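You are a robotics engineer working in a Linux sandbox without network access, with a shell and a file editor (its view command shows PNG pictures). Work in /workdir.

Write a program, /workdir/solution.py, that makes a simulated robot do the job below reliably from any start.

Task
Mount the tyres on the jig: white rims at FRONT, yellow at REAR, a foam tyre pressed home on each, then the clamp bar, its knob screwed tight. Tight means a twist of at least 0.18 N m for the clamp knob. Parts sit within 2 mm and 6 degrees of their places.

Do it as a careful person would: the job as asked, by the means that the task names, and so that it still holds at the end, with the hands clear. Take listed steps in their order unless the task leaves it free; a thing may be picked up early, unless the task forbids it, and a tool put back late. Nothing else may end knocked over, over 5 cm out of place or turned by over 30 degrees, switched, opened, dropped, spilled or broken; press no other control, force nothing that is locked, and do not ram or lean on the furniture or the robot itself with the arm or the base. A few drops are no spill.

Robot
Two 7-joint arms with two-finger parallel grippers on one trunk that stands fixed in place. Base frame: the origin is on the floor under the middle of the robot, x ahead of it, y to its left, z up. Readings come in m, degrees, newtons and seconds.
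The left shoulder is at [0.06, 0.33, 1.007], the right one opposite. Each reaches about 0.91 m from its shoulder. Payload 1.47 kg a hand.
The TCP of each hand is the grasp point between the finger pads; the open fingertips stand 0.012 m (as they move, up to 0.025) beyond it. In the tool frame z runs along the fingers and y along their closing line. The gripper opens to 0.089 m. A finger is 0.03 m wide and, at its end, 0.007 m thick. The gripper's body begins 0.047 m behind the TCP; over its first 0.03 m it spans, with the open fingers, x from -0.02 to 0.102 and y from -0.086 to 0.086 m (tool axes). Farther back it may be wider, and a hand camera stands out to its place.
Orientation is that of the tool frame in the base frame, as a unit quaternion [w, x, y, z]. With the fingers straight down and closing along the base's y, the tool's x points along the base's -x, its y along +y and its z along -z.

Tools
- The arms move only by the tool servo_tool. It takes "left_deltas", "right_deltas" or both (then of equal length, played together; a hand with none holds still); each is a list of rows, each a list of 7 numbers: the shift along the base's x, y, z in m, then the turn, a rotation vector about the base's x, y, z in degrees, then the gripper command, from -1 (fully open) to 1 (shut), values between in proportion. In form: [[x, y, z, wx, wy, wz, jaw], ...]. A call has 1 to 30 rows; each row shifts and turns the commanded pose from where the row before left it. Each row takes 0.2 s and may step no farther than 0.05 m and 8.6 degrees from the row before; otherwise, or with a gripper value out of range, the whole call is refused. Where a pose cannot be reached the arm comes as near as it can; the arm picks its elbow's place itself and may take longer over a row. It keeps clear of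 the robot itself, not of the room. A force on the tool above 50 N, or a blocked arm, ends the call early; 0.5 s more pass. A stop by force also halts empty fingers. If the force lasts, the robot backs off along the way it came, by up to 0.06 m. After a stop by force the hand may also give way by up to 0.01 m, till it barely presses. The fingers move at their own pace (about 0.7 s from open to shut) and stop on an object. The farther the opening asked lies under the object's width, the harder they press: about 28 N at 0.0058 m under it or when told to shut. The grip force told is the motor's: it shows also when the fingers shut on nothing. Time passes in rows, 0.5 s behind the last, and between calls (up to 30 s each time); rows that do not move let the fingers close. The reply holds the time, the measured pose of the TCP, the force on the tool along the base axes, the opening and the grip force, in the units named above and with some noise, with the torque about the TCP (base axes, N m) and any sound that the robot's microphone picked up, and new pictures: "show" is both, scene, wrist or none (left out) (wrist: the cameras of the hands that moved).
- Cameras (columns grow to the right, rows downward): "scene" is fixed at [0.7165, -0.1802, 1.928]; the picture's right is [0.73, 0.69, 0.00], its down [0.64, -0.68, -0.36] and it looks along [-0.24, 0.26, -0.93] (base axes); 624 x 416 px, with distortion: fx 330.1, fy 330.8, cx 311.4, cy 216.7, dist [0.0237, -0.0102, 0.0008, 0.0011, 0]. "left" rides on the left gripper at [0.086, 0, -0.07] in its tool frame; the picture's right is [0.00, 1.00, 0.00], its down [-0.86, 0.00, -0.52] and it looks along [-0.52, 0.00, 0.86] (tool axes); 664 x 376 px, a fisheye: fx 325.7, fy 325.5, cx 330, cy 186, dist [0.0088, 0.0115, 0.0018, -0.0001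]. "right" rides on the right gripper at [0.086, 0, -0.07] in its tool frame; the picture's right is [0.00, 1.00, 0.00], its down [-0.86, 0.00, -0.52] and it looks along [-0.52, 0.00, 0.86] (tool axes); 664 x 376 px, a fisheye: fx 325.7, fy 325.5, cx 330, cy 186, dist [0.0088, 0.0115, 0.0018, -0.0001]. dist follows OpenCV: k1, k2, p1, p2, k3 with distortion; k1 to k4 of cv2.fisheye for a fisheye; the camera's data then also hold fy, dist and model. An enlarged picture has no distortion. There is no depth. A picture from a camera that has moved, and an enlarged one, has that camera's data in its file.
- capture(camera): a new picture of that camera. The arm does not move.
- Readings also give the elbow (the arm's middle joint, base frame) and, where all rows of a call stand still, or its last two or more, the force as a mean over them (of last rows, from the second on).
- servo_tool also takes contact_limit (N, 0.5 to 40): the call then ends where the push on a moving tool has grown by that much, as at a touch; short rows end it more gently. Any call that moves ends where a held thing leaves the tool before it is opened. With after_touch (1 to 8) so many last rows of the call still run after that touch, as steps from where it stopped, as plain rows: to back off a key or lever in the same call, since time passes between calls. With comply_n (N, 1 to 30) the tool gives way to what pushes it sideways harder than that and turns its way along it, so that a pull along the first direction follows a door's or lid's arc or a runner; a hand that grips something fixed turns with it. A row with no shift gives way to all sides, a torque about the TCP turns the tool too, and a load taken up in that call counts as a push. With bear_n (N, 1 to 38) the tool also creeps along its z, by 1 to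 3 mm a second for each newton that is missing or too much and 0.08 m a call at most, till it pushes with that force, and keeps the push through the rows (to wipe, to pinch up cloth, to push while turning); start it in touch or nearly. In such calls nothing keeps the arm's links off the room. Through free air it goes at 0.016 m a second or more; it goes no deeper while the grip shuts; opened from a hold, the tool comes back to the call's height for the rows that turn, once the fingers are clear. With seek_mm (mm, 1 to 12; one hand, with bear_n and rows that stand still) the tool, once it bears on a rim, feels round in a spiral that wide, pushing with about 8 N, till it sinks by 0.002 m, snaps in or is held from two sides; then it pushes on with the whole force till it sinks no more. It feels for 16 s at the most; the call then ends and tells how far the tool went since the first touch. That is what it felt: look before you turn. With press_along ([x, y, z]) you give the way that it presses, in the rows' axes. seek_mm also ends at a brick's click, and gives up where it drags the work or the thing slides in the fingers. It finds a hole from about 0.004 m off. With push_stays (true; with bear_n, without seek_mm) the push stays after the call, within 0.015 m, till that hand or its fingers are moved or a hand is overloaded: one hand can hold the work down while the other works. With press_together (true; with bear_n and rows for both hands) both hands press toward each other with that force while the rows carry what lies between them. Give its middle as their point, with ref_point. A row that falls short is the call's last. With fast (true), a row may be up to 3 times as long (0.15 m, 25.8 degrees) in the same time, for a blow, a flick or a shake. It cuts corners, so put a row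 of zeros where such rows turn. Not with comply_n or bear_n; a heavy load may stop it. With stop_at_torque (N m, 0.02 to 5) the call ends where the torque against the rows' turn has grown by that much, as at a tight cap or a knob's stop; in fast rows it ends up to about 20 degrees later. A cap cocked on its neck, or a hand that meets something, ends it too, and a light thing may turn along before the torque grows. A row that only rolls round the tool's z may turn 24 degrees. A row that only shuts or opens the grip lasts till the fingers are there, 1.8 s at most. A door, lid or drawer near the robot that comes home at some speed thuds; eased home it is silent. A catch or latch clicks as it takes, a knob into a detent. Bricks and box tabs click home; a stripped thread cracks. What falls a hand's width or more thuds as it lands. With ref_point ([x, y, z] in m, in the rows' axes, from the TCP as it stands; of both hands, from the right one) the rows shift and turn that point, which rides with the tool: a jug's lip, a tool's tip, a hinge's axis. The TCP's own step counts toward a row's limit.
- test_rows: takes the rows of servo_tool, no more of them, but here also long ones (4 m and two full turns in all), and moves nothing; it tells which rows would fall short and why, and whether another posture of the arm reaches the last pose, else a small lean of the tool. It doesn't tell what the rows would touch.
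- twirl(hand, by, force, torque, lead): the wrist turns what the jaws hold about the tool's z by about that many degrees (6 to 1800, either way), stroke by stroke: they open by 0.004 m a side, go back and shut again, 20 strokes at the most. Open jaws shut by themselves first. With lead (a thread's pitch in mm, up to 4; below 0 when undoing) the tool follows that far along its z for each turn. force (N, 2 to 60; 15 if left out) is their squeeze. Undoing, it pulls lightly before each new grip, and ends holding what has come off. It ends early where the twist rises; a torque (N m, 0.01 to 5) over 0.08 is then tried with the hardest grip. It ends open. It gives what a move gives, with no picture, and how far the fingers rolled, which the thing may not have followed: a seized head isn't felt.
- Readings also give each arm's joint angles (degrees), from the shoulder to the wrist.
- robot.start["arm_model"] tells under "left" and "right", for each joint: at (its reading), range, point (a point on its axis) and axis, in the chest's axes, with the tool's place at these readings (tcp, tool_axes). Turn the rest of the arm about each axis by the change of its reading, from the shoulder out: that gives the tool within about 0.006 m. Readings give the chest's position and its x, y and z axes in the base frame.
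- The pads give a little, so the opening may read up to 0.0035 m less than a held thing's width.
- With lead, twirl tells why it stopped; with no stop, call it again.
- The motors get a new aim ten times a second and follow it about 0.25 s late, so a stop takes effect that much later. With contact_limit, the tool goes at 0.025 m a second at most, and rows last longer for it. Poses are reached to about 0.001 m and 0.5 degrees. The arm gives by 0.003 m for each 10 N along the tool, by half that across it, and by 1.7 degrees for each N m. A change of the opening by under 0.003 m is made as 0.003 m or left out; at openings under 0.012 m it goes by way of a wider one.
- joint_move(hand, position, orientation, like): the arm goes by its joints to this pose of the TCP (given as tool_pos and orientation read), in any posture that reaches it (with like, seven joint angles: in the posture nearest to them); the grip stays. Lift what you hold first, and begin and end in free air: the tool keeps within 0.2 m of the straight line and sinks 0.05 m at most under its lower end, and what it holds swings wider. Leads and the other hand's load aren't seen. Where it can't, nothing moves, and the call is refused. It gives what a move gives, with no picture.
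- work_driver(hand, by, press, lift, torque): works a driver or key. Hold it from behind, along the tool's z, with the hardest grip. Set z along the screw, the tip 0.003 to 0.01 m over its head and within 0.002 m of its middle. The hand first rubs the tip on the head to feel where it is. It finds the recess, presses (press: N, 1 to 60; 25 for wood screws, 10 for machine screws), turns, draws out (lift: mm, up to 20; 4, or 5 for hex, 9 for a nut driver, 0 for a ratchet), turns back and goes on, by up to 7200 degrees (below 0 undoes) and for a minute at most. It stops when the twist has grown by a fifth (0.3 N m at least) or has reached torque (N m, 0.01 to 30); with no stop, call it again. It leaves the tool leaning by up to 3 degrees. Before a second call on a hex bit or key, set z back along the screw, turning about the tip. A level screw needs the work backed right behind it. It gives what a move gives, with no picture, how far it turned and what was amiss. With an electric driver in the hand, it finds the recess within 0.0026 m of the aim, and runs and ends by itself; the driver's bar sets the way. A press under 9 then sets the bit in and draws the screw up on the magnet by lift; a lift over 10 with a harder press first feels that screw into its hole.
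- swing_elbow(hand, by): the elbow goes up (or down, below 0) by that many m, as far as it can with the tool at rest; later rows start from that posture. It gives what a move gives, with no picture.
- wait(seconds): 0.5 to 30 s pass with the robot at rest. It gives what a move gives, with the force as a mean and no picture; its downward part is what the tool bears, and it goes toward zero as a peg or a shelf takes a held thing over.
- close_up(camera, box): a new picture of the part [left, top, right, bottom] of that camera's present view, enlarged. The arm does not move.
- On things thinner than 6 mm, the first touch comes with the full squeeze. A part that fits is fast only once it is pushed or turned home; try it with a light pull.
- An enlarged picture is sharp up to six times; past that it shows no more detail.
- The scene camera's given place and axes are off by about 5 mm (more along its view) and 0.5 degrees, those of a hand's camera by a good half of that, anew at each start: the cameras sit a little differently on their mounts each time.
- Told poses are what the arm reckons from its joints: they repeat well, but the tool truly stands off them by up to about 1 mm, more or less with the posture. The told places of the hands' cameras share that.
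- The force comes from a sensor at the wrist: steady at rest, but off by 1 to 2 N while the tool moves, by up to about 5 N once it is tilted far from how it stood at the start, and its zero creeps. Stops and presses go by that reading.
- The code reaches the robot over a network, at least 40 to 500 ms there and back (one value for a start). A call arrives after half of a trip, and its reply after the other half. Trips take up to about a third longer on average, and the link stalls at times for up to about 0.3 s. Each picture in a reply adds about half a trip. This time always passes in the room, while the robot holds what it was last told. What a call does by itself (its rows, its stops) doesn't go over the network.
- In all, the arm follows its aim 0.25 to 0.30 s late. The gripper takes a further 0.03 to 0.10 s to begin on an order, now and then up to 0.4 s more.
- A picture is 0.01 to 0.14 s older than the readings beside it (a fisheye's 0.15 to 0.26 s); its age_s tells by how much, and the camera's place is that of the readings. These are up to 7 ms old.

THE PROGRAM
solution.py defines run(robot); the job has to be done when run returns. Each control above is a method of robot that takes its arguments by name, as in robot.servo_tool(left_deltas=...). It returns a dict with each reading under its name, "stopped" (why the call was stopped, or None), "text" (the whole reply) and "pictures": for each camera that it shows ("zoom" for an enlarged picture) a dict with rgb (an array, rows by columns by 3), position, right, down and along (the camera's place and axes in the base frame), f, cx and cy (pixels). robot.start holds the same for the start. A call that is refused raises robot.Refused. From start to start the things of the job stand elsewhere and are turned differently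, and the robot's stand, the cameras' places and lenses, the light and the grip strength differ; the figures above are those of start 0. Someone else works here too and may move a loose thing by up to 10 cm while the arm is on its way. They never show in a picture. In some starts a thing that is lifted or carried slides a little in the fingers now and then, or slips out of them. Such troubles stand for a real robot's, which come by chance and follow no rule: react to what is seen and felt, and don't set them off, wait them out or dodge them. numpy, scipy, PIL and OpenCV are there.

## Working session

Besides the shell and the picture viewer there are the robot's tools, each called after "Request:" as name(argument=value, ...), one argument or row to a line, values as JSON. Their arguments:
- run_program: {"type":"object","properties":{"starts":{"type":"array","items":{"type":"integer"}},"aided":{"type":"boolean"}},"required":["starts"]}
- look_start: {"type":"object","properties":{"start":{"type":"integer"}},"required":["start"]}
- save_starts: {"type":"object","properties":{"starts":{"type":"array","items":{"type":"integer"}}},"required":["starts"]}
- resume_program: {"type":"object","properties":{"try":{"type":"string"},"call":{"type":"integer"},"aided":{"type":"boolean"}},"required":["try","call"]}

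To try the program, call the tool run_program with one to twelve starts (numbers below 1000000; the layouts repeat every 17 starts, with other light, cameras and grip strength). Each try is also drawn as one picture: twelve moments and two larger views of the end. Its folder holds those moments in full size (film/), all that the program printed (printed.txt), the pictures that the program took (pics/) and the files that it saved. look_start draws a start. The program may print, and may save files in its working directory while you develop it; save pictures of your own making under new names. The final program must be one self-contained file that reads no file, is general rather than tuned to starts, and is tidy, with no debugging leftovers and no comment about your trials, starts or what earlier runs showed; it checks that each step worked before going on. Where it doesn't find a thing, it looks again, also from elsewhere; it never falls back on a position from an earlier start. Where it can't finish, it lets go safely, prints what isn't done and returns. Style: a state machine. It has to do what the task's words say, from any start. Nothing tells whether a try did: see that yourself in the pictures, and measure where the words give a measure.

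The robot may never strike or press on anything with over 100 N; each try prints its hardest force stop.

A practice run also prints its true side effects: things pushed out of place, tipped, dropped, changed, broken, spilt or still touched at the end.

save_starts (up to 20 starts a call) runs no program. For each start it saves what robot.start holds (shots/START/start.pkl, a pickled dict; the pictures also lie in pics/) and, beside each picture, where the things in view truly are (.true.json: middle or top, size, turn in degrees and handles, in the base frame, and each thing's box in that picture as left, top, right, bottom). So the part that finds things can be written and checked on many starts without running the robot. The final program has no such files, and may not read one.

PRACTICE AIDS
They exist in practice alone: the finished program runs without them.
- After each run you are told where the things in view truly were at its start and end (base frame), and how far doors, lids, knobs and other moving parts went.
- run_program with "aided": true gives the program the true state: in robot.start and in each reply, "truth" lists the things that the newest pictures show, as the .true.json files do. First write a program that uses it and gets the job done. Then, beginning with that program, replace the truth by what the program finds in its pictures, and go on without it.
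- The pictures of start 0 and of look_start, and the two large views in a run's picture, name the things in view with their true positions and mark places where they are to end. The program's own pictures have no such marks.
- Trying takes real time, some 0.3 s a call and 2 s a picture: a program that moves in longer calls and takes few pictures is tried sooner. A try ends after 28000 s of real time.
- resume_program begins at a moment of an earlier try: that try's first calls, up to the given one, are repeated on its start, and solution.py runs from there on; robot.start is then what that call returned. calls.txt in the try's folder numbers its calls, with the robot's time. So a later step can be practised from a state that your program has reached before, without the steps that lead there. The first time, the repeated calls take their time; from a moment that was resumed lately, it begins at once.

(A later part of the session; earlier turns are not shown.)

```bash
cd /workdir && cat src/c_view.py src/d_parts.py
```

```text
# ---------------------------------------------------------------- pictures

class View:
    """An enlarged, undistorted picture and its camera."""

    def __init__(self, picture):
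        self.rgb = np.ascontiguousarray(picture['rgb'])
        self.eye = np.array(picture['position'], float)
        self.axes = Rotation.from_matrix([picture[k] for k in ('right', 'down', 'along')]).as_matrix()
        self.focal = np.array([picture['f'], picture.get('fy', picture['f'])])
        self.centre = np.array([picture['cx'], picture['cy']]) - 0.5

    def corrected(self, mount):
        """The same view with the camera shifted (mm) and turned in its own axes."""
        view = copy.copy(self)
        view.eye = self.eye + self.axes.T @ mount[:3] * MM
        view.axes = turn(mount[3:]) @ self.axes
        return view

    def pixels(self, points, shifts=None):
        """Where points show; with shifts, a row of them for each shift."""
        seen = (points - self.eye) @ self.axes.T
        if shifts is not None:
            seen = seen + (shifts @ self.axes.T)[:, None]
        return seen[..., :2] / np.maximum(seen[..., 2:], 1e-4) * self.focal + self.centre

    def shows(self, pixels, margin=3):
        return ((pixels > margin) & (pixels < np.array(self.rgb.shape[1::-1]) - margin)).all(-1)

    def on_level(self, pixels, height):
        slope = (pixels - self.centre) / self.focal
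        rays = np.concatenate([slope, np.ones_like(slope[..., :1])], -1) @ self.axes
        return self.eye + rays * (height - self.eye[2]) / rays[..., 2:]

    def pixel_size(self, point):
        return max((point - self.eye) @ self.axes[2], 0.02) / self.focal[0]

    def plan(self, frame, half_size, cell):
        """The picture laid onto the plane of a frame, and the frame's points for its cells."""
        x, y = np.meshgrid(*[np.arange(-half, half, cell) for half in half_size])
        points = np.dstack([x, y, np.zeros_like(x)])
        blur = max(0.4 * cell / self.pixel_size(frame[:3, 3]), 0.3)
        smooth = cv2.GaussianBlur(self.rgb.astype(np.float32), (0, 0), blur)
        return sample(smooth, self.pixels(carry(frame, points))), points

    def tone(self):
        return tone_of(self.rgb)

    def edges(self):
        return edge_field(self.tone)

    def blurred_edges(self, blur):
        return cv2.GaussianBlur(self.edges, (0, 0), blur)


def sample(image, pixels):
    pixels = pixels.astype(np.float32)
    return cv2.remap(image, pixels[..., 0], pixels[..., 1], cv2.INTER_LINEAR)


def tone_of(rgb):
    return cv2.GaussianBlur(np.sqrt(rgb.astype(np.float32) + 4), (0, 0), 0.8)


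def edge_field(tone):
    """Each pixel's edge normal as a doubled angle; clear edges have length 1, faint or not."""
    across, down = cv2.Sobel(tone, -1, 1, 0), cv2.Sobel(tone, -1, 0, 1)
    energy = (across ** 2 + down ** 2).sum(2)
    grain = np.median(energy[energy > 1e-6]) if (energy > 1e-6).any() else 1.0
    field = np.dstack([(across ** 2 - down ** 2).sum(2), (2 * across * down).sum(2)])
    return (field / (energy + 4 * grain)[..., None]).astype(np.float32)


def best_slab(field, points, size, flank):
    """Where a map is high on an oblong and low all round it: (contrast, place, heading)."""
    cell = points[0, 1, 0] - points[0, 0, 0]
    length, width, flank = (int(round(x / cell)) | 1 for x in (*size, flank))
    rows, columns = field.shape
    side = int(np.hypot(rows, columns))
    best = (-np.inf, None, 0)
    for heading in np.arange(-90, 90, 1.5):
        warp = cv2.getRotationMatrix2D((columns / 2, rows / 2), heading, 1)
        warp[:, 2] += (side - columns) / 2, (side - rows) / 2
        level = cv2.warpAffine(field, warp, (side, side))
        thirds = cv2.blur(level, (length // 3 | 1, width))
        inside = np.minimum.reduce([np.roll(thirds, k * (length // 3), 1) for k in (-1, 0, 1)])
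        sides, ends = cv2.blur(level, (length, flank)), cv2.blur(level, (flank, width))
        sides = np.maximum(*[np.roll(sides, k * ((width + flank) // 2), 0) for k in (-1, 1)])
        ends = sum(np.roll(ends, k * ((length + flank) // 2), 1) for k in (-1, 1))
        _, contrast, _, at = cv2.minMaxLoc(inside - sides - 0.1 * ends)
        if contrast > best[0]:
            cells = cv2.invertAffineTransform(warp) @ [*at, 1]
            best = (contrast, points[0, 0] + np.r_[cells * cell, 0], heading)
    return best


# ---------------------------------------------------------------- finding the jig

def spot_jig(view):
    """The rough frame of the blue plate, or None."""
    level = pose(view.on_level(np.array(view.rgb.shape[1::-1]) / 2, BENCH_HEIGHT + PLATE_HEIGHT))
    rgb, points = view.plan(level, (0.55, 0.55), 3 * MM)
    blue = rgb[..., 2] - rgb[..., 0] / 2
    contrast, place, heading = best_slab(np.clip(blue / 70 - 1, 0, 1), points, PLATE_SIZE, 15 * MM)
    if contrast < 0.25:
        return None
    return pose(carry(level, place), spin(wrap(heading - 90, 180))) @ pose([-PLATE_MIDDLE, 0, 0])


def read_letters(view, jig, slack):
    """The letters seen within slack of their expected places: (indices, pixels)."""
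    cell = 0.15 * MM
    rgb, points = view.plan(jig @ pose(LETTER_ROW), (slack + 9 * MM, slack + 116 * MM), cell)
    red = rgb[..., 0]
    ground = cv2.morphologyEx(red, cv2.MORPH_OPEN, np.ones((21, 21)))
    paint = cv2.dilate(red - ground, np.ones((21, 21)))
    mask = (red - ground > paint / 2) & (paint > 20)
    _, _, stats, centroids = cv2.connectedComponentsWithStats(mask.astype(np.uint8))
    blobs = points[0, 0] + LETTER_ROW + np.column_stack([centroids * cell, np.zeros(len(stats))])
    ratio = (stats[:, 4] * (cell / MM) ** 2)[:, None] / LETTERS[:, 2]
    blob, letter = np.nonzero((np.abs(np.log(ratio + 1e-9)) < 0.25)
                              & (stats[:, 2:4].max(1) * cell < 13 * MM)[:, None]
                              & (np.linalg.norm(blobs[:, None] - LETTER_POINTS, axis=2) < slack))
    # Any two matches fix a shift, turn and scale; keep the one that most others agree with.
    seen, known = blobs[blob] @ [1, 1j, 0], LETTER_POINTS[letter] @ [1, 1j, 0]
    first, second = np.nonzero(letter[:, None] < letter)
    factor = (seen[second] - seen[first]) / (known[second] - known[first])
    agree = np.abs(seen[first, None] + factor[:, None] * (known - known[first, None]) - seen) < 0.6 * MM
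    agree &= (np.abs(factor - 1) < 0.01 + 3 * slack)[:, None]
    chosen = agree[agree.sum(1).argmax()] if agree.any() else []
    return letter[chosen], view.pixels(carry(jig, blobs[blob[chosen]]))


def fit_jig(readings, jig, leeway, mount_leeway=1e-3):
    """The jig's frame and the camera's mounting error that explain the letters read.

    readings: (view, indices, pixels); leeway: how far (mm) the jig may lie from its guess.
    """
    def frame(x):
        return pose(jig[:3, 3] + x[:3] * MM, spin(x[3]) @ jig[:3, :3])

    def misses(x):
        places = carry(frame(x), LETTER_POINTS)
        return np.concatenate([(view.corrected(x[4:]).on_level(pixels, places[0, 2])
                                - places[letters])[:, :2].ravel() / MM
                               for view, letters, pixels in readings])

    spread = np.r_[leeway * np.array([1, 1, 0.7, 0.2]), mount_leeway * np.array([1, 1, 1, 0.1, 0.1, 0.1])]
    x = least_squares(lambda x: np.r_[misses(x * spread) / 0.2, x], np.zeros(10), loss='soft_l1').x * spread
    return frame(x), x[4:], np.median(np.abs(misses(x)))


# ---------------------------------------------------------------- finding the parts

WELL_SEEN = 0.7     # support that proves a part to be there
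STILL_SEEN = 0.55   # and that which confirms one that is expected


def outline_seen(view, shape, frame):
    """The outline's points that the camera can see (part's frame), their pixels and edge normals."""
    points, tangents, shows = shape.outline[:, :3] * MM, shape.outline[:, 3:6], shape.outline[:, 6].astype(int)
    sight = carry(np.linalg.inv(frame), view.eye) - points
    above = sight[:, 2] > 0
    crossing = points + sight * ((shape.height * above - points[:, 2]) / (sight[:, 2] + 1e-12))[:, None]
    outside = sight[:, 0] * tangents[:, 1] > sight[:, 1] * tangents[:, 0]
    pixels = view.pixels(carry(frame, points))
    visible = (view.shows(pixels) & (shows & (np.where(above, UP, DOWN) | outside * OUT) > 0)
               & ((shows & DEEP == 0) | (np.linalg.norm(crossing[:, :2], axis=1) < shape.mouth - 0.4 * MM)))
    along = view.pixels(carry(frame, points + tangents * 0.1 * MM)) - pixels
    normals = along[:, ::-1] * [1, -1] / (np.linalg.norm(along, axis=1, keepdims=True) + 1e-9)
    return points[visible], pixels[visible], normals[visible]


def doubled(normals):
    return np.column_stack([normals[:, 0] ** 2 - normals[:, 1] ** 2, 2 * normals.prod(1)])


def support(view, field, shape, frame, shifts=np.zeros((1, 3))):
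    """For each shift of the part, how well the picture's edges bear its outline out (1 at best)."""
    points, _, normals = outline_seen(view, shape, frame)
    if len(points) < 0.15 * len(shape.outline):
        return np.zeros(len(shifts))
    found = sample(field, view.pixels(carry(frame, points), shifts))
    return found.reshape(len(shifts), -1) @ doubled(normals).astype(np.float32).ravel() / len(points)


def nearest_edges(view, pixels, normals, window):
    """For each outline pixel the likeliest edge along its normal, and whether there is one."""
    offsets = np.arange(-window - 1, window + 1.01, 0.5)
    profile = sample(view.tone, pixels[:, None] + normals[:, None] * offsets[:, None])
    slope = np.linalg.norm(profile[:, 2:] - profile[:, :-2], axis=2)
    before, at, after = slope[:, :-2], slope[:, 1:-1], slope[:, 2:]
    merit = np.sqrt(at) * np.exp(-0.5 * (offsets[2:-2] / (0.6 * window)) ** 2)
    merit *= (at > before) & (at >= after) & (at > 0.1)
    exact = offsets[2:-2] + 0.25 * (before - after) / np.minimum(before - 2 * at + after, -1e-6)
    best = exact[np.arange(len(pixels)), merit.argmax(1)]
    return pixels + normals * best[:, None], merit.max(1) > 0


def grid(spans, steps):
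    """All points, steps apart, of a box round zero."""
    sides = [np.arange(-(span // step), span // step + 1) * step for span, step in np.broadcast(spans, steps)]
    return np.stack(np.meshgrid(*sides), -1).reshape(-1, len(sides))


def locate(views, shape, guess, leeway, heading=0.0):
    """Fit a part to pictures: (frame, support).

    leeway: how far it may be off its guess along (mm) and about its own axes, turned to face heading.
    That about its z follows from its shape.
    """
    facing = spin(heading - heading_of(guess))
    axes, middle = guess[:3, :3] @ facing, carry(guess, [0, 0, shape.height / 2])
    leeway = np.r_[leeway, 3 if shape.length else shape.symmetry / 2 + 1e-3]
    spread = np.mean(((shape.outline[:, :3] - [0, 0, shape.height / 2 / MM]) @ facing) ** 2, axis=0)
    per_mm = np.r_[1, 1, 1, np.degrees(1.6 / np.sqrt(spread.sum() - spread))]
    pixel = views[0].pixel_size(middle) / MM
    finest = max(0.8, 1.5 * pixel)

    def frame(x):
        return pose(axes @ x[:3] * MM) @ turned_about(guess, axes @ x[3:], middle)

    def candidates(x, spans, count):
        """The best places on a grid; where that has to be coarse, each is searched again more finely."""
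        step = finest
        while np.prod(2 * (spans // (step * per_mm)) + 1) > 12000:
            step *= 1.2
        shifts, turns = x[:3] + grid(spans[:3], step), x[3:] + grid(spans[3:], step * per_mm[3:])
        fields = [view.blurred_edges(round(0.5 * step / pixel, 1)) for view in views]
        scores = np.array([sum(support(view, field, shape, frame(np.r_[0, 0, 0, t]), shifts @ axes.T * MM)
                               for view, field in zip(views, fields)) for t in turns])
        for _ in range(count):
            t, s = np.unravel_index(scores.argmax(), scores.shape)
            scores[:, np.linalg.norm(shifts - shifts[s], axis=1) < 1.9 * step] = -np.inf
            x = np.r_[shifts[s], turns[t]]
            yield from [x] if step == finest else candidates(x, np.minimum(spans, 0.85 * step * per_mm), 1)

    def refined(x):
        for window in (4, 3, 2, 2):
            matches = []
            for view in views:
                points, pixels, normals = outline_seen(view, shape, frame(x))
                if len(points):
                    edges, found = nearest_edges(view, pixels, normals, window)
                    matches.append((view, points[found], edges[found], normals[found]))

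            def misses(x):
                tried = frame(x)
                off = np.concatenate([[], *(((view.pixels(carry(tried, points)) - edges) * normals).sum(1)
                                            for view, points, edges, normals in matches)]) * 5 / window
                return np.r_[np.sign(off) * np.sqrt(np.log1p(off ** 2)), x / leeway]

            x = least_squares(misses, x, max_nfev=8).x
        return frame(x), np.mean([support(view, view.edges, shape, frame(x)) for view in views])

    return max(map(refined, candidates(np.zeros(6), leeway, 3)), key=lambda fit: fit[1])


def has_colour(name, rgb, ground):
    """Which pixels have a part's colour; ground is the bench's brightness."""
    red, green, blue = np.moveaxis(rgb, -1, 0)
    if name == 'yellow rim':
        return blue < 0.72 * np.minimum(red, green)
    if name == 'clamp knob':
        return np.maximum(green, blue) < 0.8 * red
    grey = rgb.min(-1) > 0.72 * rgb.max(-1)
    return grey & (green < 1.6 * ground if name == 'foam tyre' else green > 1.15 * ground)


def name_by_colour(view, shape, frame):
    """The name that suits a fitted part's colour, or None."""
    rings = carry(frame, circle(*shape.core, 40)[:, :3] * MM), frame[:3, 3] + circle(60 * MM, 0, 60)[:, :3]
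    face, around = (np.median(sample(view.rgb, view.pixels(ring[None]))[0], axis=0) for ring in rings)
    return next((name for name in SHAPES if SHAPES[name] is shape and has_colour(name, face, around[1])), None)


def likely_places(view, shape, area, half_size):
    """Rough frames of whatever resembles a shape on an area of the bench."""
    level = raised(area, shape.height)
    if shape is BAR:
        rgb, points = view.plan(level, half_size, 2 * MM)
        grey = rgb.min(2)
        ground = np.median(grey[grey > 0]) if grey.any() else 1.0
        contrast, place, heading = best_slab(np.clip(2 * grey / ground - 2.3, 0, 1), points,
                                             (BAR.length + BAR.width, BAR.width), 6 * MM)
        return [area @ pose(place, spin(heading))] if contrast > 0.15 else []
    rgb, points = view.plan(level, half_size, 1 * MM)
    field = edge_field(tone_of(rgb))
    spots = grid([34, 34], 1).reshape(69, 69, 2) @ [1, 1j]
    kernel = sum(np.exp(-0.5 * (np.abs(spots) - radius) ** 2) for radius in shape.rings)
    kernel = kernel * np.exp(2j * np.angle(spots)) / kernel.sum()
    match = cv2.filter2D(field[..., 0], -1, kernel.real) + cv2.filter2D(field[..., 1], -1, kernel.imag)
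    peaks = (match == cv2.dilate(match, np.ones((25, 25)))) & (match > 0.25)
    return [area @ pose(place) for place in points[peaks][np.argsort(-match[peaks])[:10]]]


def find_parts(view, shapes, area, half_size):
    """The parts that stand on an area of the bench. Of two in one place the earlier shape wins."""
    found = []
    for shape in shapes:
        fits = [locate([view], shape, guess, (9, 9, 1, 0.3, 0.3))
                for guess in likely_places(view, shape, area, half_size) if name_by_colour(view, shape, guess)]
        for frame, score in sorted(fits, key=lambda fit: -fit[1]):
            part = Part(name_by_colour(view, shape, frame), frame)
            if part.name and score > WELL_SEEN and not any(part.overlaps(other) for other in found):
                found.append(part)
    return found


def faces(frame):
    """Which of six ways a frame's z points."""
    return np.r_[frame[:3, 2], -frame[:3, 2]].argmax()


def likely_poses(view, name, point):
    """Rough frames of whatever resembles a round part, at any tilt, at about the height of a point."""
    shape, size = SHAPES[name].plain, 192
    scale = size / len(view.rgb)
    spectrum = fft2(cv2.resize(view.blurred_edges(round(0.6 / scale, 1)), (size, size)).view(np.complex64)[..., 0])
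    rgb = cv2.resize(view.rgb, (size, size), interpolation=cv2.INTER_AREA)
    coloured = maximum_filter(has_colour(name, rgb, np.median(rgb[..., 1])),
                              int(shape.width / view.pixel_size(point) * scale))
    cells = np.dstack(np.meshgrid(np.arange(size), np.arange(size)))
    rays = view.on_level((cells + 0.5) / scale - 0.5, point[2]) - view.eye
    rays /= np.linalg.norm(rays, axis=2, keepdims=True)
    tilts = [spin(137.5 * k) @ turn([0, np.degrees(np.arccos(1 - k / 140)), 0])
             for k in range(140 if shape.reversible else 280)]
    # One picture can mistake which way a part faces, so each way keeps its own best matches.
    best, which, frames = np.zeros((6, size, size)), np.zeros((6, size, size), int), []
    for distance in np.linalg.norm(point - view.eye) * 1.08 ** np.arange(-3, 4):
        possible = coloured & (np.abs(view.eye[2] + distance * rays[..., 2] - point[2]) < 35 * MM)
        for axes in tilts if possible.any() else []:
            frames.append(pose(view.eye + distance * view.axes[2], axes) @ pose([0, 0, -shape.height / 2]))
            _, pixels, normals = outline_seen(view, shape, frames[-1])
            kernel = np.zeros((size, size), np.complex64)
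            np.add.at(kernel, tuple(np.round((pixels - view.centre) * scale).astype(int).T[::-1]),
                      doubled(normals) @ [1, 1j])
            kernel /= np.maximum(np.abs(kernel), 1)
            match = ifft2(spectrum * fft2(kernel).conj()).real * possible / np.abs(kernel).sum() ** 0.7
            way = faces(axes)
            which[way][match > best[way]] = len(frames) - 1
            best[way] = np.maximum(best[way], match)
    peaks = (best == maximum_filter(best, (1, 9, 9))) & (best > 0)
    matches = zip(best[peaks], which[peaks], rays[np.nonzero(peaks)[1:]].tolist())
    return [turned_about(frames[k], np.degrees(np.cross(view.axes[2], ray)), view.eye)
            for _, k, ray in heapq.nlargest(80, matches)]


def likely_bars(views, point):
    """Rough frames of the bar at any height, from where two cameras see its middle line."""
    lines = [(view.eye, carry(frame, [[-0.1, 0, BAR.height], [0.1, 0, BAR.height]]) - view.eye)
             for view in views for frame in likely_places(view, BAR, pose(point), (0.3, 0.3))]
    for (eye, sights), (other_eye, other_sights) in itertools.combinations(lines, 2):
        normal = np.cross(*other_sights)
        ends = eye + sights * ((other_eye - eye) @ normal / (sights @ normal))[:, None]
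        if np.abs(ends[:, 2] - point[2]).max() < 0.08:
            x, y, z = ends[1] - ends[0]
            axes = spin(np.degrees(np.arctan2(y, x))) @ turn([0, -np.degrees(np.arctan2(z, np.hypot(x, y))), 0])
            yield pose(ends.mean(0), axes) @ pose([0, 0, -BAR.height])


def find_stray(views, name, point, known):
    """A part of this name, other than the known ones, that lies near a point at any tilt; or None."""
    shape = SHAPES[name]

    def is_new(frame):
        """Whether the colour is right, and it lies neither where a known part does nor under one."""
        part = Part(name, frame)
        return sum(name_by_colour(view, shape, frame) == name for view in views) > len(views) / 2 and all(
            part.middle[2] - other.middle[2] > (15 * MM if other.shape is shape else -7 * MM)
            for other in known if part.overlaps(other))

    def slid(view, frame):
        """A frame moved along one camera's line of sight to where all pictures bear it out best."""
        shifts = np.outer(np.linspace(-0.2, 0.2, 81), Part(name, frame).middle - view.eye)
        scores = sum(support(other, other.blurred_edges(3), shape.plain, frame, shifts) for other in views)
        return scores.max(), pose(shifts[scores.argmax()]) @ frame

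    if shape is BAR:
        fits = [locate(views, shape, guess, (25, 6, 12, 90, 5), heading_of(guess))
                for guess in likely_bars(views, point)]
    else:
        guesses = [slid(view, frame) for view in views for frame in likely_poses(view, name, point)]
        guesses = [frame for _, frame in sorted(guesses, key=lambda guess: -guess[0]) if is_new(frame)]
        ways = [faces(frame) for frame in guesses]
        fits = [locate(views, shape.plain, frame, (4, 4, 4, 16, 16))
                for rank, frame in enumerate(guesses) if rank < 8 or ways[:rank].count(ways[rank]) < 2]
        fits = [locate(views, shape, frame, (1, 1, 1, 1, 1)) for frame, score in fits if score > STILL_SEEN]
    for frame, score in sorted(fits, key=lambda fit: -fit[1]):
        if score > WELL_SEEN and is_new(frame):
            if shape.reversible and tilt_of(frame) > 90:
                frame = frame @ pose([0, 0, shape.height], turn([180, 0, 0]))
            return Part(name, frame, astray=True)
    return None
```

Request:
run_program(
  starts=[50,52,55,58],
  aided=true,
)

```text
start 50: the program ran to its end; ended at 791 s after 333 calls; force stops 0; side effects: none; picture: runs/022_start50/film.png
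truly, at the start (base frame, m): white rim middle [0.6, 0.195, 0.833], turned -67.0 degrees; white rim middle [0.452, 0.299, 0.833], turned -29.0 degrees; yellow rim middle [0.639, 0.299, 0.833], turned -38.0 degrees; yellow rim middle [0.492, 0.14, 0.833], turned -13.0 degrees; clamp bar middle [0.42, 0.05, 0.825], turned -91.0 degrees; foam tyre middle [0.499, -0.157, 0.832], turned -106.0 degrees; foam tyre middle [0.482, -0.375, 0.832], turned -91.0 degrees; foam tyre middle [0.545, -0.266, 0.832], turned -58.0 degrees; foam tyre middle [0.609, -0.399, 0.832], turned 20.0 degrees; clamp knob middle [0.468, 0.029, 0.83], turned -93.0 degrees
truly, at the end (base frame, m): white rim middle [0.585, 0.026, 0.845], turned -30.0 degrees; white rim middle [0.585, 0.104, 0.845], turned -30.0 degrees; yellow rim middle [0.585, -0.144, 0.845], turned -30.0 degrees; yellow rim middle [0.585, -0.066, 0.845], turned 30.0 degrees; clamp bar middle [0.585, -0.019, 0.863], turned -90.0 degrees; foam tyre middle [0.585, -0.144, 0.846], turned -53.0 degrees; foam tyre middle [0.585, 0.104, 0.846], turned -91.0 degrees; foam tyre middle [0.585, 0.026, 0.846], turned -58.0 degrees; foam tyre middle [0.585, -0.066, 0.846], turned 21.0 degrees; clamp knob middle [0.585, -0.02, 0.878], turned -130.0 degrees; receiver cover middle [0.455, 0.573, 0.752], turned -85.0 degrees; hump battery middle [0.53, 0.573, 0.749], turned -84.0 degrees; radio receiver middle [0.465, 0.673, 0.748], turned -98.0 degrees
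truly, parts that move: charger start key slides from 0 (shut) to 2 (open) mm: -0 at the start, -0 to -0 on the way, -0 at the end; charger current dial turns from 0 (shut) to 90 (open) degrees: 0 at the start, 0 to 0 on the way, 0 at the end; front left suspension arm turns from 0 (shut) to 4 (open) degrees: -0 at the start, -0 to -0 on the way, -0 at the end; front right suspension arm turns from 0 (shut) to 4 (open) degrees: -0 at the start, -0 to -0 on the way, -0 at the end; front right steering knuckle turns from -18 (shut) to 18 (open) degrees: -0 at the start, -0 to -0 on the way, -0 at the end
179 DROP yellow rim at [-28.1 -46.4  60.8]
179 CARRY: the left arm was let go on purpose
200 STRAY yellow rim [499.5 -33.4 831.4] t0 [0.95, 0.96, 0.96] [499. -35. 833.] t0
519 DROP clamp knob at [-0.4  1.6 87.7]
519 SEAT: the right arm was let go on purpose
538 STRAY clamp knob [585.4 -19.  882.8] t1 [0.9, 0.77, 0.91] [585. -20. 884.] t0
790 All parts are mounted.

start 52: the program ran to its end; ended at 868 s after 367 calls; force stops 0; side effects: none; picture: runs/022_start52/film.png
truly, at the start (base frame, m): white rim middle [0.645, 0.334, 0.833], turned -88.0 degrees; white rim middle [0.534, 0.446, 0.833], turned -55.0 degrees; yellow rim middle [0.638, 0.464, 0.833], turned -84.0 degrees; yellow rim middle [0.549, 0.355, 0.833], turned -44.0 degrees; clamp bar middle [0.462, 0.13, 0.825], turned -90.0 degrees; foam tyre middle [0.558, -0.098, 0.832], turned -174.0 degrees; foam tyre middle [0.547, -0.23, 0.832], turned -76.0 degrees; foam tyre middle [0.671, -0.082, 0.832], turned -138.0 degrees; foam tyre middle [0.646, -0.213, 0.832], turned -102.0 degrees; clamp knob middle [0.687, 0.165, 0.83], turned -71.0 degrees; receiver cover middle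 [0.505, 0.723, 0.752], turned -85.0 degrees
truly, at the end (base frame, m): white rim middle [0.635, 0.254, 0.845], turned -90.0 degrees; white rim middle [0.635, 0.176, 0.845], turned -30.0 degrees; yellow rim middle [0.635, 0.006, 0.845], turned -90.0 degrees; yellow rim middle [0.635, 0.084, 0.845], turned -30.0 degrees; clamp bar middle [0.635, 0.13, 0.863], turned -90.0 degrees; foam tyre middle [0.635, 0.254, 0.846], turned -174.0 degrees; foam tyre middle [0.635, 0.084, 0.846], turned -75.0 degrees; foam tyre middle [0.635, 0.176, 0.846], turned -153.0 degrees; foam tyre middle [0.635, 0.006, 0.846], turned -96.0 degrees; clamp knob middle [0.635, 0.13, 0.878], turned 149.0 degrees; red plug middle [0.565, -0.693, 0.826], turned -90.0 degrees
truly, parts that move: charger start key slides from 0 (shut) to 2 (open) mm: -0 at the start, -0 to -0 on the way, -0 at the end; charger current dial turns from 0 (shut) to 90 (open) degrees: 0 at the start, 0 to 0 on the way, 0 at the end; front left suspension arm turns from 0 (shut) to 4 (open) degrees: -0 at the start, -0 to -0 on the way, -0 at the end; front right suspension arm turns from 0 (shut) to 4 (open) degrees: -0 at the start, -0 to -0 on the way, -0 at the end; front right steering knuckle turns from -18 (shut) to 18 (open) degrees: -0 at the start, -0 to -0 on the way, -0 at the end; front left tie rod turns from -20 (shut) to 20 (open) degrees: 0 at the start, 0 to 0 on the way, 0 at the end; front belt pulley turns from 0 (shut) to 360 (open) degrees: 1.4 at the start, 1.4 to 1.4 on the way, 1.4 at the end
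140 DROP white rim at [-0.  46.3 60.7]
140 CARRY: the left arm was let go on purpose
156 STRAY white rim [634.  176.1 846.1] t0 [0.94, 0.9, 0.93] [635. 176. 845.] t0
441 DROP foam tyre at [   0.8 -123.1   53.8]
441 SEAT: the right arm was let go on purpose
464 STRAY foam tyre [634.5   5.9 846.9] t1 [0.83, 0.88, 0.88] [635.   6. 847.] t0
568 DROP clamp knob at [ 0.7  1.6 84.8]
568 SEAT: the left arm was let go on purpose
585 STRAY clamp knob [634.  130.3 884.5] t1 [0.84, 0.82, 0.9] [635. 130. 884.] t0
867 All parts are mounted.

start 55: the program ran to its end; ended at 879 s after 427 calls; force stops 0; side effects: none; picture: runs/022_start55/film.png
truly, at the start (base frame, m): white rim middle [0.635, 0.333, 0.833], turned -66.0 degrees; white rim middle [0.542, 0.472, 0.833], turned -58.0 degrees; yellow rim middle [0.673, 0.442, 0.833], turned -103.0 degrees; yellow rim middle [0.503, 0.365, 0.833], turned -30.0 degrees; clamp bar middle [0.48, 0.124, 0.825], turned -94.0 degrees; foam tyre middle [0.48, -0.103, 0.832], turned -91.0 degrees; foam tyre middle [0.497, -0.237, 0.832], turned 31.0 degrees; foam tyre middle [0.6, -0.111, 0.832], turned -65.0 degrees; foam tyre middle [0.661, -0.208, 0.832], turned -103.0 degrees; clamp knob middle [0.55, 0.194, 0.83], turned -154.0 degrees
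truly, at the end (base frame, m): white rim middle [0.635, 0.176, 0.845], turned -31.0 degrees; white rim middle [0.635, 0.254, 0.845], turned -90.0 degrees; yellow rim middle [0.635, 0.006, 0.845], turned -90.0 degrees; yellow rim middle [0.635, 0.084, 0.845], turned -30.0 degrees; clamp bar middle [0.635, 0.129, 0.863], turned -90.0 degrees; foam tyre middle [0.635, 0.254, 0.846], turned -60.0 degrees; foam tyre middle [0.635, 0.176, 0.846], turned 32.0 degrees; foam tyre middle [0.635, 0.006, 0.846], turned -65.0 degrees; foam tyre middle [0.635, 0.084, 0.846], turned -103.0 degrees; clamp knob middle [0.635, 0.13, 0.878], turned 172.0 degrees; red plug middle [0.565, -0.693, 0.826], turned -90.0 degrees
truly, parts that move: charger start key slides from 0 (shut) to 2 (open) mm: -0 at the start, -0 to -0 on the way, -0 at the end; charger current dial turns from 0 (shut) to 90 (open) degrees: 0 at the start, 0 to 0 on the way, 0 at the end; front left suspension arm turns from 0 (shut) to 4 (open) degrees: -0 at the start, -0 to -0 on the way, -0 at the end; front right suspension arm turns from 0 (shut) to 4 (open) degrees: -0 at the start, -0 to -0 on the way, -0 at the end; front right steering knuckle turns from -18 (shut) to 18 (open) degrees: -0 at the start, -0 to -0 on the way, -0 at the end; front left steering knuckle turns from -18 (shut) to 18 (open) degrees: -0 at the start, -0 to -0 on the way, -0 at the end
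82 GRASP: the fingers met something on the way to the white rim
136 DROP white rim at [-57.4  44.7  60. ]
136 CARRY: the left arm was let go on purpose
148 STRAY white rim [552.8 233.8 844.2] t24 [0.89, 0.94, 0.95] [551. 235. 843.] t23
211 DROP yellow rim at [-120.7  173.6   49.6]
211 CARRY: the left arm was let go on purpose
226 STRAY yellow rim [506.9 364.8 834.7] t0 [0.96, 0.98, 0.98] [506. 366. 833.] t0
288 DROP yellow rim at [-84.9 111.1  52.9]
288 CARRY: the left arm was let go on purpose
304 STRAY yellow rim [553.5 332.6 834.5] t0 [0.95, 0.97, 0.97] [552. 333. 833.] t0
368 DROP foam tyre at [-143.9 -167.1   47.6]
368 CARRY: the left arm was let go on purpose
386 STRAY foam tyre None [ 480. -103.  832.] t0
406 STRAY foam tyre [ 481.  -102.6  830.7] t1 [0.72, 0.76, 0.64] [ 480. -103.  832.] t0
474 DROP foam tyre at [-0.8 48.4 56.3]
474 SEAT: the left arm was let go on purpose
487 STRAY foam tyre [636.6 174.5 849.6] t2 [0.76, 0.8, 0.85] [635. 176. 848.] t2
625 DROP clamp bar at [-1.4  1.1 81.4]
625 SEAT: the clamp bar left the fingers
638 STRAY clamp bar [636.2 128.3 864.1] t1 [0.76, 0.89, 0.82] [635. 130. 863.] t0
879 All parts are mounted.

start 58: the program ran to its end; ended at 1091 s after 466 calls; force stops 0; side effects: none; picture: runs/022_start58/film.png
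truly, at the start (base frame, m): white rim middle [0.633, 0.179, 0.833], turned -106.0 degrees; white rim middle [0.441, 0.297, 0.833], turned -60.0 degrees; yellow rim middle [0.614, 0.289, 0.833], turned -70.0 degrees; yellow rim middle [0.54, 0.201, 0.833], turned -23.0 degrees; clamp bar middle [0.427, 0.02, 0.825], turned -89.0 degrees; foam tyre middle [0.465, -0.258, 0.832], turned -90.0 degrees; foam tyre middle [0.493, -0.389, 0.832], turned -87.0 degrees; foam tyre middle [0.552, -0.238, 0.832], turned 104.0 degrees; foam tyre middle [0.575, -0.359, 0.832], turned -95.0 degrees; clamp knob middle [0.489, 0.073, 0.83], turned -116.0 degrees; lid middle [0.77, 0.27, 0.983], turned -90.0 degrees
truly, at the end (base frame, m): white rim middle [0.585, 0.026, 0.845], turned -90.0 degrees; white rim middle [0.585, 0.104, 0.845], turned -90.0 degrees; yellow rim middle [0.585, -0.066, 0.845], turned -91.0 degrees; yellow rim middle [0.585, -0.144, 0.845], turned 30.0 degrees; clamp bar middle [0.585, -0.02, 0.863], turned -90.0 degrees; foam tyre middle [0.585, 0.104, 0.846], turned -90.0 degrees; foam tyre middle [0.585, 0.026, 0.846], turned -37.0 degrees; foam tyre middle [0.585, -0.144, 0.846], turned 97.0 degrees; foam tyre middle [0.585, -0.066, 0.846], turned -95.0 degrees; clamp knob middle [0.585, -0.02, 0.878], turned -138.0 degrees; receiver cover middle [0.455, 0.573, 0.752], turned -85.0 degrees; hump battery middle [0.53, 0.573, 0.749], turned -84.0 degrees
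truly, parts that move: charger start key slides from 0 (shut) to 2 (open) mm: -0 at the start, -0 to -0 on the way, -0 at the end; charger current dial turns from 0 (shut) to 90 (open) degrees: 0 at the start, 0 to 0 on the way, 0 at the end; front left steering knuckle turns from -18 (shut) to 18 (open) degrees: -0 at the start, -0 to -0 on the way, -0 at the end; front left suspension arm turns from 0 (shut) to 4 (open) degrees: -0 at the start, -0 to -0 on the way, -0 at the end; front right suspension arm turns from 0 (shut) to 4 (open) degrees: -0 at the start, -0 to -0 on the way, -0 at the end; front belt pulley turns from 0 (shut) to 360 (open) degrees: 1.4 at the start, 1.4 to 1.4 on the way, 1.4 at the end; front left tie rod turns from -20 (shut) to 20 (open) degrees: 0 at the start, 0 to 0 on the way, 0 at the end; front right steering knuckle turns from -18 (shut) to 18 (open) degrees: -0 at the start, -0 to -0 on the way, -0 at the end
141 DROP white rim at [-1.  46.2 54.9]
141 SEAT: the left arm was let go on purpose
157 STRAY white rim [585.3  26.5 846.1] t1 [0.9, 0.85, 0.86] [585.  26. 845.] t0
243 DROP yellow rim at [ -1.8 -45.9  55. ]
243 SEAT: the left arm was let go on purpose
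266 STRAY yellow rim [584.4 -65.1 844.3] t1 [0.88, 0.9, 0.91] [585. -66. 845.] t0
318 GRASP: the fingers met something on the way to the yellow rim
344 DROP yellow rim at [ -56.1 -125.4   60. ]
344 CARRY: the right arm was let go on purpose
364 STRAY yellow rim [497.5 -81.2 832.5] t0 [0.89, 0.94, 0.94] [498. -82. 833.] t0
477 DROP foam tyre at [ -91.9 -299.1   47.2]
477 CARRY: the right arm was let go on purpose
493 STRAY foam tyre [ 492.  -387.   829.3] t2 [0.78, 0.69, 0.77] [ 492. -388.  832.] t0
574 DROP foam tyre at [ -0.1 -45.5  54.2]
574 SEAT: the right arm was let go on purpose
593 STRAY foam tyre [584.8 -65.1 843.3] t5 [0.73, 0.78, 0.76] [585. -66. 847.] t0
647 DROP foam tyre at [  -0.6 -124.2   73.3]
647 SEAT: the right arm was let go on purpose
667 STRAY foam tyre [ 583.9 -143.1  845.8] t2 [0.72, 0.86, 0.84] [ 585. -144.  847.] t0
715 DROP clamp bar at [-28.2   1.   86.7]
715 CARRY: the right arm was let go on purpose
736 STRAY clamp bar [509.4 -19.  823. ] t14 [0.86, 0.9, 0.9] [511. -21. 825.] t0
752 GRASP: the fingers met something on the way to the clamp bar
771 STRAY clamp bar [511.1 -19.1 823.7] t3 [0.89, 0.97, 0.84] [511. -21. 825.] t0
846 DROP clamp knob at [-0.4 -1.3 83.1]
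846 SEAT: the clamp knob left the fingers
869 STRAY clamp knob [585.5 -19.3 882.4] t3 [0.82, 0.74, 0.86] [585. -20. 884.] t0
1091 All parts are mounted.
```

```bash
cd /workdir && grep -n -B14 -A12 "fingers met something" runs/022_start55/log.txt | cut -c1-220 | head -60; echo ------; grep -n -B14 -A12 "fingers met something" runs/022_start58/log.txt | cut -c1-220 | head -80
```

```text
21-53 ## SURVEY white rim on the FRONT outer peg
22-     56.8 r [ 500.9 -149.8 1140. ] h0.4 l31.0 F[0.2 0.  0.2] Tz-0.02 op88.8 g0.1  
23-     61.4 r [ 319.4 -470.6 1099.6] h29.8 l0.1 F[-0.4 -0.2 -0.1] Tz0.00 op88.8 g0.1  
24-     64.3 l [ 502.1  125.2 1137.9] h-0.0 l31.2 F[-0.1  0.   0.5] Tz0.00 op88.8 g0.1  
25-     69.0 l [ 500.8  408.2 1136.6] h-0.1 l30.7 F[ 0.3 -0.2 -0.1] Tz0.02 op88.8 g0.1  
26-  LOOSE [('foam tyre', [497.0, -235.0, 818.0]), ('foam tyre', [599.0, -110.0, 818.0]), ('foam tyre', [479.0, -101.0, 818.0]), ('foam tyre', [660.0, -206.0, 817.0]), ('yellow rim', [504.0, 364.0, 823.0]), ('white rim',
27-69 ## CHOOSE white rim on the FRONT outer peg
28-  PLAN left cost 1.7 part [543.3 470.6 822.2] lean 0 h -103>-75
29-69 ## APPROACH white rim on the FRONT outer peg
30-     76.1 l [543.3 471.  920.7] h-103.1 l0.8 F[ 0.8 -0.2 -0.1] Tz0.00 op58.0 g0.0  
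31-  SIGHT white rim 0.94 at [543.2 470.  822.4] ang [-0.4  0.1  2. ] d [-0.1 -0.6  0.2] [0.3 0.2 0.2]
32-76 ## GRASP white rim on the FRONT outer peg
33-     78.6 l [543.6 469.7 921.9] h-103.1 l0.4 F[ 0.1 -0.2 -0.2] Tz0.00 op58.0 g0.0  
34-     82.1 l [543.3 470.  867.1] h-103.1 l0.3 F[0.1 0.  1.5] Tz0.00 op58.0 g0.7 stopped in row 14 (left hand): the force on the tool changed by as much as was asked; the commanded pose now l 
35:GRASP: the fingers met something on the way to the white rim
36-82 ## RECOVER white rim on the FRONT outer peg
37-     83.4 l [543.2 470.  867.2] h-103.1 l0.3 F[0.3 0.4 1.8] Tz-0.01 op58.0 g0.3  
38-     84.7 l [543.3 470.4 921.4] h-103.1 l0.4 F[ 0.3  0.4 -0.3] Tz0.00 op58.0 g0.1  
39-85 ## CHOOSE white rim on the FRONT outer peg
40-  PLAN left cost 1.7 part [543.2 470.  822.4] lean 0 h -126>-97
41-85 ## APPROACH white rim on the FRONT outer peg
42-     87.2 l [543.1 470.3 921. ] h-125.5 l0.4 F[0.4 0.  0. ] Tz0.00 op58.0 g0.0  
43-  SIGHT white rim 0.06 at [537.3 469.4 823.6] ang [-0.2 -0.3 30.6] d [-5.9 -0.7  1.2] [ 0.1 -0.3 28.6]
44-87 ## CHOOSE white rim on the FRONT outer peg
45-  PLAN left cost 1.6 part [496.3 504.5 822.3] lean 0 h -71>-97
46-87 ## APPROACH white rim on the FRONT outer peg
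47-     91.9 l [495.7 504.7 921.7] h-70.6 l0.4 F[ 0.5  0.2 -0.2] Tz0.00 op58.0 g0.1  
------
183-303 ## RELEASE yellow rim on the REAR inner peg
184-     304.4 r [585.  -65.7 859.1] h111.8 l0.8 F[ 0.1 -0.2 -1. ] Tz0.00 op57.6 g0.0  
185-     306.1 r [585.8 -65.  919. ] h111.8 l0.7 F[ 0.  -0.3 -1. ] Tz0.00 op57.6 g0.1  
186-306 ## CHECK yellow rim on the REAR inner peg
187-  SIGHT yellow rim 0.93 at [585.  -65.2 831.4] ang [-0.4  0.3 29.1] d [ 0.   0.1 -1.9] [-0.4  0.3 -0.3]
188-  GOAL n6 [-0.   0.3  0.2] -0.06
189-306 ## CHOOSE yellow rim on the REAR outer peg
190-  PLAN right cost 3.1 part [540.7 202.5 819.6] lean 10 h 74>67
191-306 ## APPROACH yellow rim on the REAR outer peg
192-     310.3 r [540.3 199.1 920. ] h74.0 l8.9 F[ 0.1 -0.1 -1.2] Tz0.00 op57.6 g0.1  
193-  SIGHT yellow rim 0.97 at [540.8 202.5 819.7] ang [  0.    0.3 -22.8] d [0.1 0.  0.1] [ 0.9 -0.2  0.5]
194-310 ## GRASP yellow rim on the REAR outer peg
195-     313.7 r [540.5 200.6 920.9] h74.6 l9.7 F[ 0.2 -0.2 -1. ] Tz0.01 op57.6 g0.1  
196-     317.7 r [540.6 200.4 859.5] h74.6 l10.3 F[ 0.  -0.7  0.1] Tz0.01 op57.6 g0.1 stopped in row 15 (right hand): the force on the tool changed by as much as was asked; the commanded pose now  
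197:GRASP: the fingers met something on the way to the yellow rim
198-318 ## RECOVER yellow rim on the REAR outer peg
199-     319.3 r [540.7 200.4 859.6] h74.6 l10.3 F[ 0.  -0.5 -0.6] Tz0.01 op57.6 g0.3  
200-     320.9 r [541.4 200.6 921. ] h74.6 l10.4 F[ 0.1 -0.1 -1.2] Tz0.00 op57.6 g0.0  
201-321 ## CHOOSE yellow rim on the REAR outer peg
202-  PLAN right cost 3.0 part [540.8 202.5 819.7] lean 10 h 97>90
203-321 ## APPROACH yellow rim on the REAR outer peg
204-     323.4 r [542.1 200.3 920.5] h97.2 l10.1 F[ 0.  -0.2 -1. ] Tz0.00 op57.6 g0.0  
205-  SIGHT yellow rim 0.05 at [545.4 194.8 820.8] ang [ 0.2  1.  -7.1] d [ 4.6 -7.7  1.1] [ 0.4  0.7 15.7]
206-323 ## CHOOSE yellow rim on the REAR outer peg
207-  PLAN right cost 1.7 part [479.8 211.8 819.9] lean 0 h 97>90
208-323 ## APPROACH yellow rim on the REAR outer peg
209-     327.3 r [479.8 212.  918.6] h97.1 l0.4 F[ 0.1 -0.3 -1. ] Tz-0.01 op57.6 g0.1  
--
473-719 ## SEARCH clamp bar on the wheels
474-     720.6 r [556.6 -17.9 953.5] h89.8 l0.1 F[-0.6  0.1 -0.4] Tz0.00 op88.8 g0.1  
475-     725.9 r [ 580.8  -79.8 1073.4] h-70.0 l5.2 F[-0.6  0.2 -0.5] Tz0.01 op88.8 g0.0  
476-     730.5 r [ 483.8  -16.2 1071.8] h0.1 l39.9 F[-0.4  0.4 -1.2] Tz-0.02 op88.8 g0.1  
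477-     735.9 r [ 578.1   42.  1072.4] h69.7 l5.0 F[-0.6  0.1 -0.8] Tz0.00 op88.8 g0.0  
478-STRAY clamp bar [509.4 -19.  823. ] t14 [0.86, 0.9, 0.9] [511. -21. 825.] t0
479-736 ## CHOOSE clamp bar on the wheels
480-  PLAN right cost 10.2 part [508.2 -19.  822.7] lean 0 h 89>90
481-736 ## APPROACH clamp bar on the wheels
482-     743.6 r [532.3 -19.4 925.8] h89.0 l13.6 F[-0.5  0.1 -0.2] Tz-0.01 op29.7 g0.1  
483-  SIGHT clamp bar 0.97 at [510.4 -20.6 817.9] ang [-0.3  3.3 88.5] d [ 2.2 -1.6 -4.8] [ -0.3 -10.4   0. ]
484-744 ## GRASP clamp bar on the wheels
485-     747.2 r [517.5 -20.5 922.4] h88.2 l3.1 F[-0.6  0.1 -0.2] Tz0.00 op29.7 g0.1  
486-     751.8 r [513.4 -20.8 850.9] h88.1 l2.9 F[-1.2  0.3  0.4] Tz0.01 op29.7 g0.0 stopped in row 17 (right hand): the force on the tool changed by as much as was asked; the commanded pose now  
487:GRASP: the fingers met something on the way to the clamp bar
488-752 ## RECOVER clamp bar on the wheels
489-     753.4 r [513.4 -20.7 850.9] h88.2 l2.9 F[-0.6  0.2 -0.5] Tz0.01 op29.7 g0.0  
490-     755.1 r [517.4 -21.1 921.9] h88.2 l2.9 F[-0.6  0.  -0.2] Tz0.01 op29.7 g0.0  
491-755 ## SEARCH clamp bar on the wheels
492-     756.4 r [516.8 -20.8 953.6] h88.1 l2.8 F[-0.6  0.2 -0.4] Tz0.00 op88.8 g0.1  
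493-     761.6 r [ 540.6  -83.6 1073.4] h-70.0 l4.8 F[-0.8 -0.1 -0.7] Tz0.00 op88.8 g0.0  
494-     766.2 r [ 444.9  -19.1 1071.2] h0.2 l40.0 F[-0.6  0.5 -1.3] Tz-0.05 op88.8 g0.0  
495-     770.8 r [ 538.    40.8 1072.9] h70.2 l5.0 F[-0.8  0.4 -0.4] Tz-0.01 op88.8 g0.0  
496-STRAY clamp bar [511.1 -19.1 823.7] t3 [0.89, 0.97, 0.84] [511. -21. 825.] t0
497-771 ## CHOOSE clamp bar on the wheels
498-  PLAN left cost 3.9 part [511.4 -19.1 820.6] lean 0 h -91>-90
499-771 ## APPROACH clamp bar on the wheels
```

View /workdir/runs/022_start58/film.png

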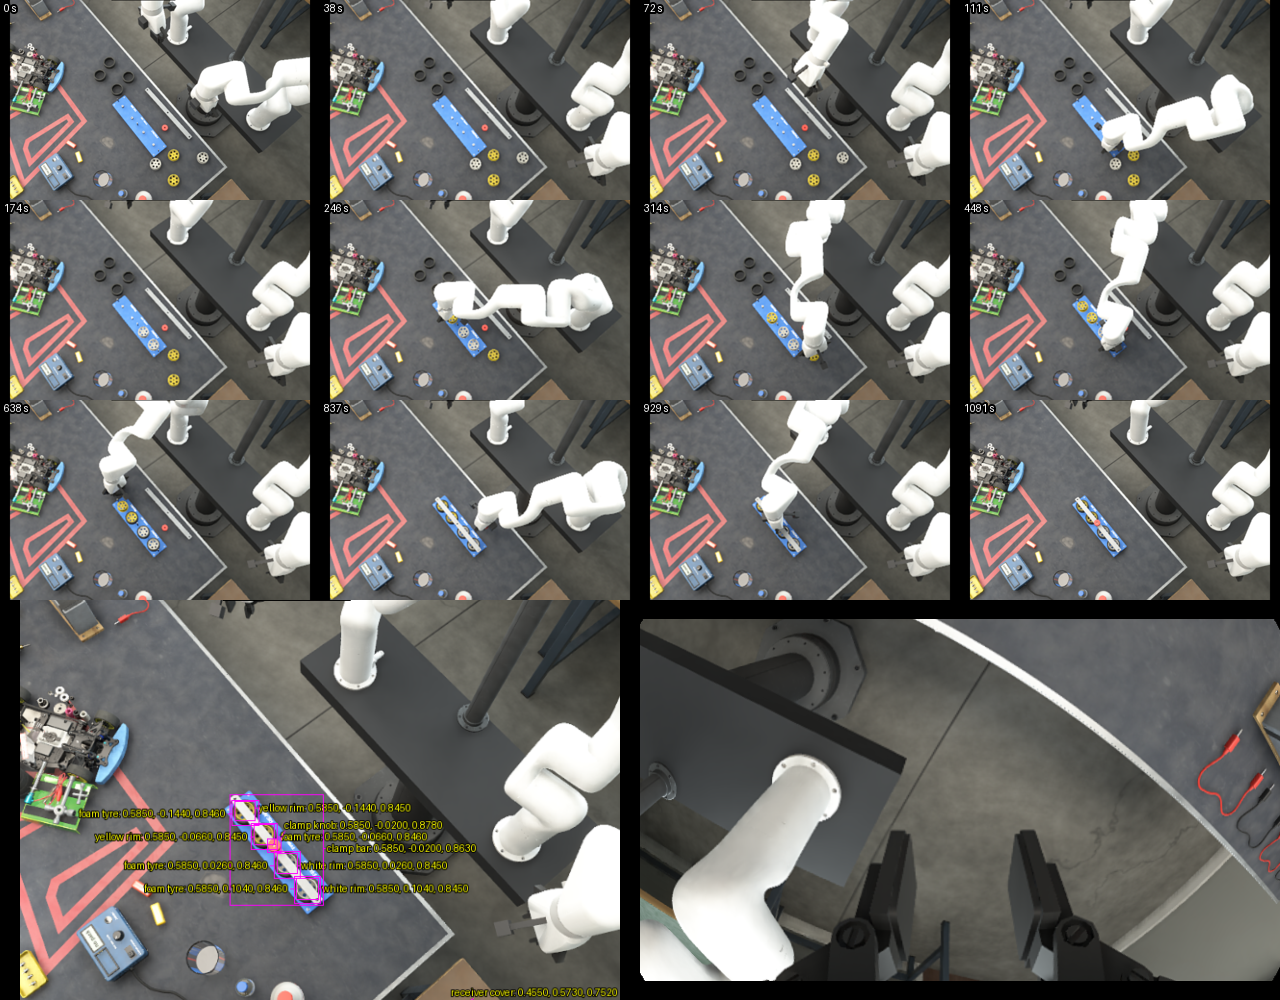

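```bash
cd /workdir && cat ev3.py; ls runs/*/drops.pkl; cat sub.py
```

```text
import sys,time; from dv import drops
import solution; from solution import *
from builtins import print
def mk(v):
    V=View.__new__(View); V.__dict__.update(v); return V
if __name__=='__main__':
  for d in drops(sys.argv[1]):
    if sys.argv[2:] and d['id'] not in sys.argv[2:]: continue
    V=[mk(v) for v in d['views']]; K=[Part(n,f) for n,f in d['known']]; t0=time.time()
    T=[t for t in d['truth'] if t['name']==d['name'] and all(np.linalg.norm(np.array(t['centre'][:2])-p.frame[:2,3])>0.008 for p in K if p.name==d['name'])]
    o=[]
    while True:
        p=find_stray(V,d['name'],np.r_[d['point'][:2],d['jig'][2,3]+0.02],K)
        if p is None: break
        K.append(p)
        t=min(T,key=lambda t:np.linalg.norm(p.middle-t['centre'])) if T else dict(centre=np.zeros(3),tilt=0); e=(p.middle-t['centre'])*1e3
        sc=[round(float(support(v,v.edges,p.shape,p.frame)[0]),2) for v in V]
        o.append(f"{'FALSE ' if np.linalg.norm(e)>7 else ''}e{e} tilt {tilt_of(p.frame):.0f}/{t['tilt']} {sc}")
    print(d['id'],d['name'],f'{time.time()-t0:.0f}s',len(T),' | '.join(o),flush=True)
runs/021_start34/drops.pkl
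runs/021_start35/drops.pkl
runs/021_start37/drops.pkl
runs/021_start39/drops.pkl
runs/021_start40/drops.pkl
runs/021_start44/drops.pkl
runs/022_start50/drops.pkl
runs/022_start52/drops.pkl
runs/022_start55/drops.pkl
runs/022_start58/drops.pkl
def sub(path, old, new):
    path='/workdir/src/'+path
    s=open(path).read(); assert s.count(old)==1,(path,old,s.count(old)); open(path,'w').write(s.replace(old,new))
```

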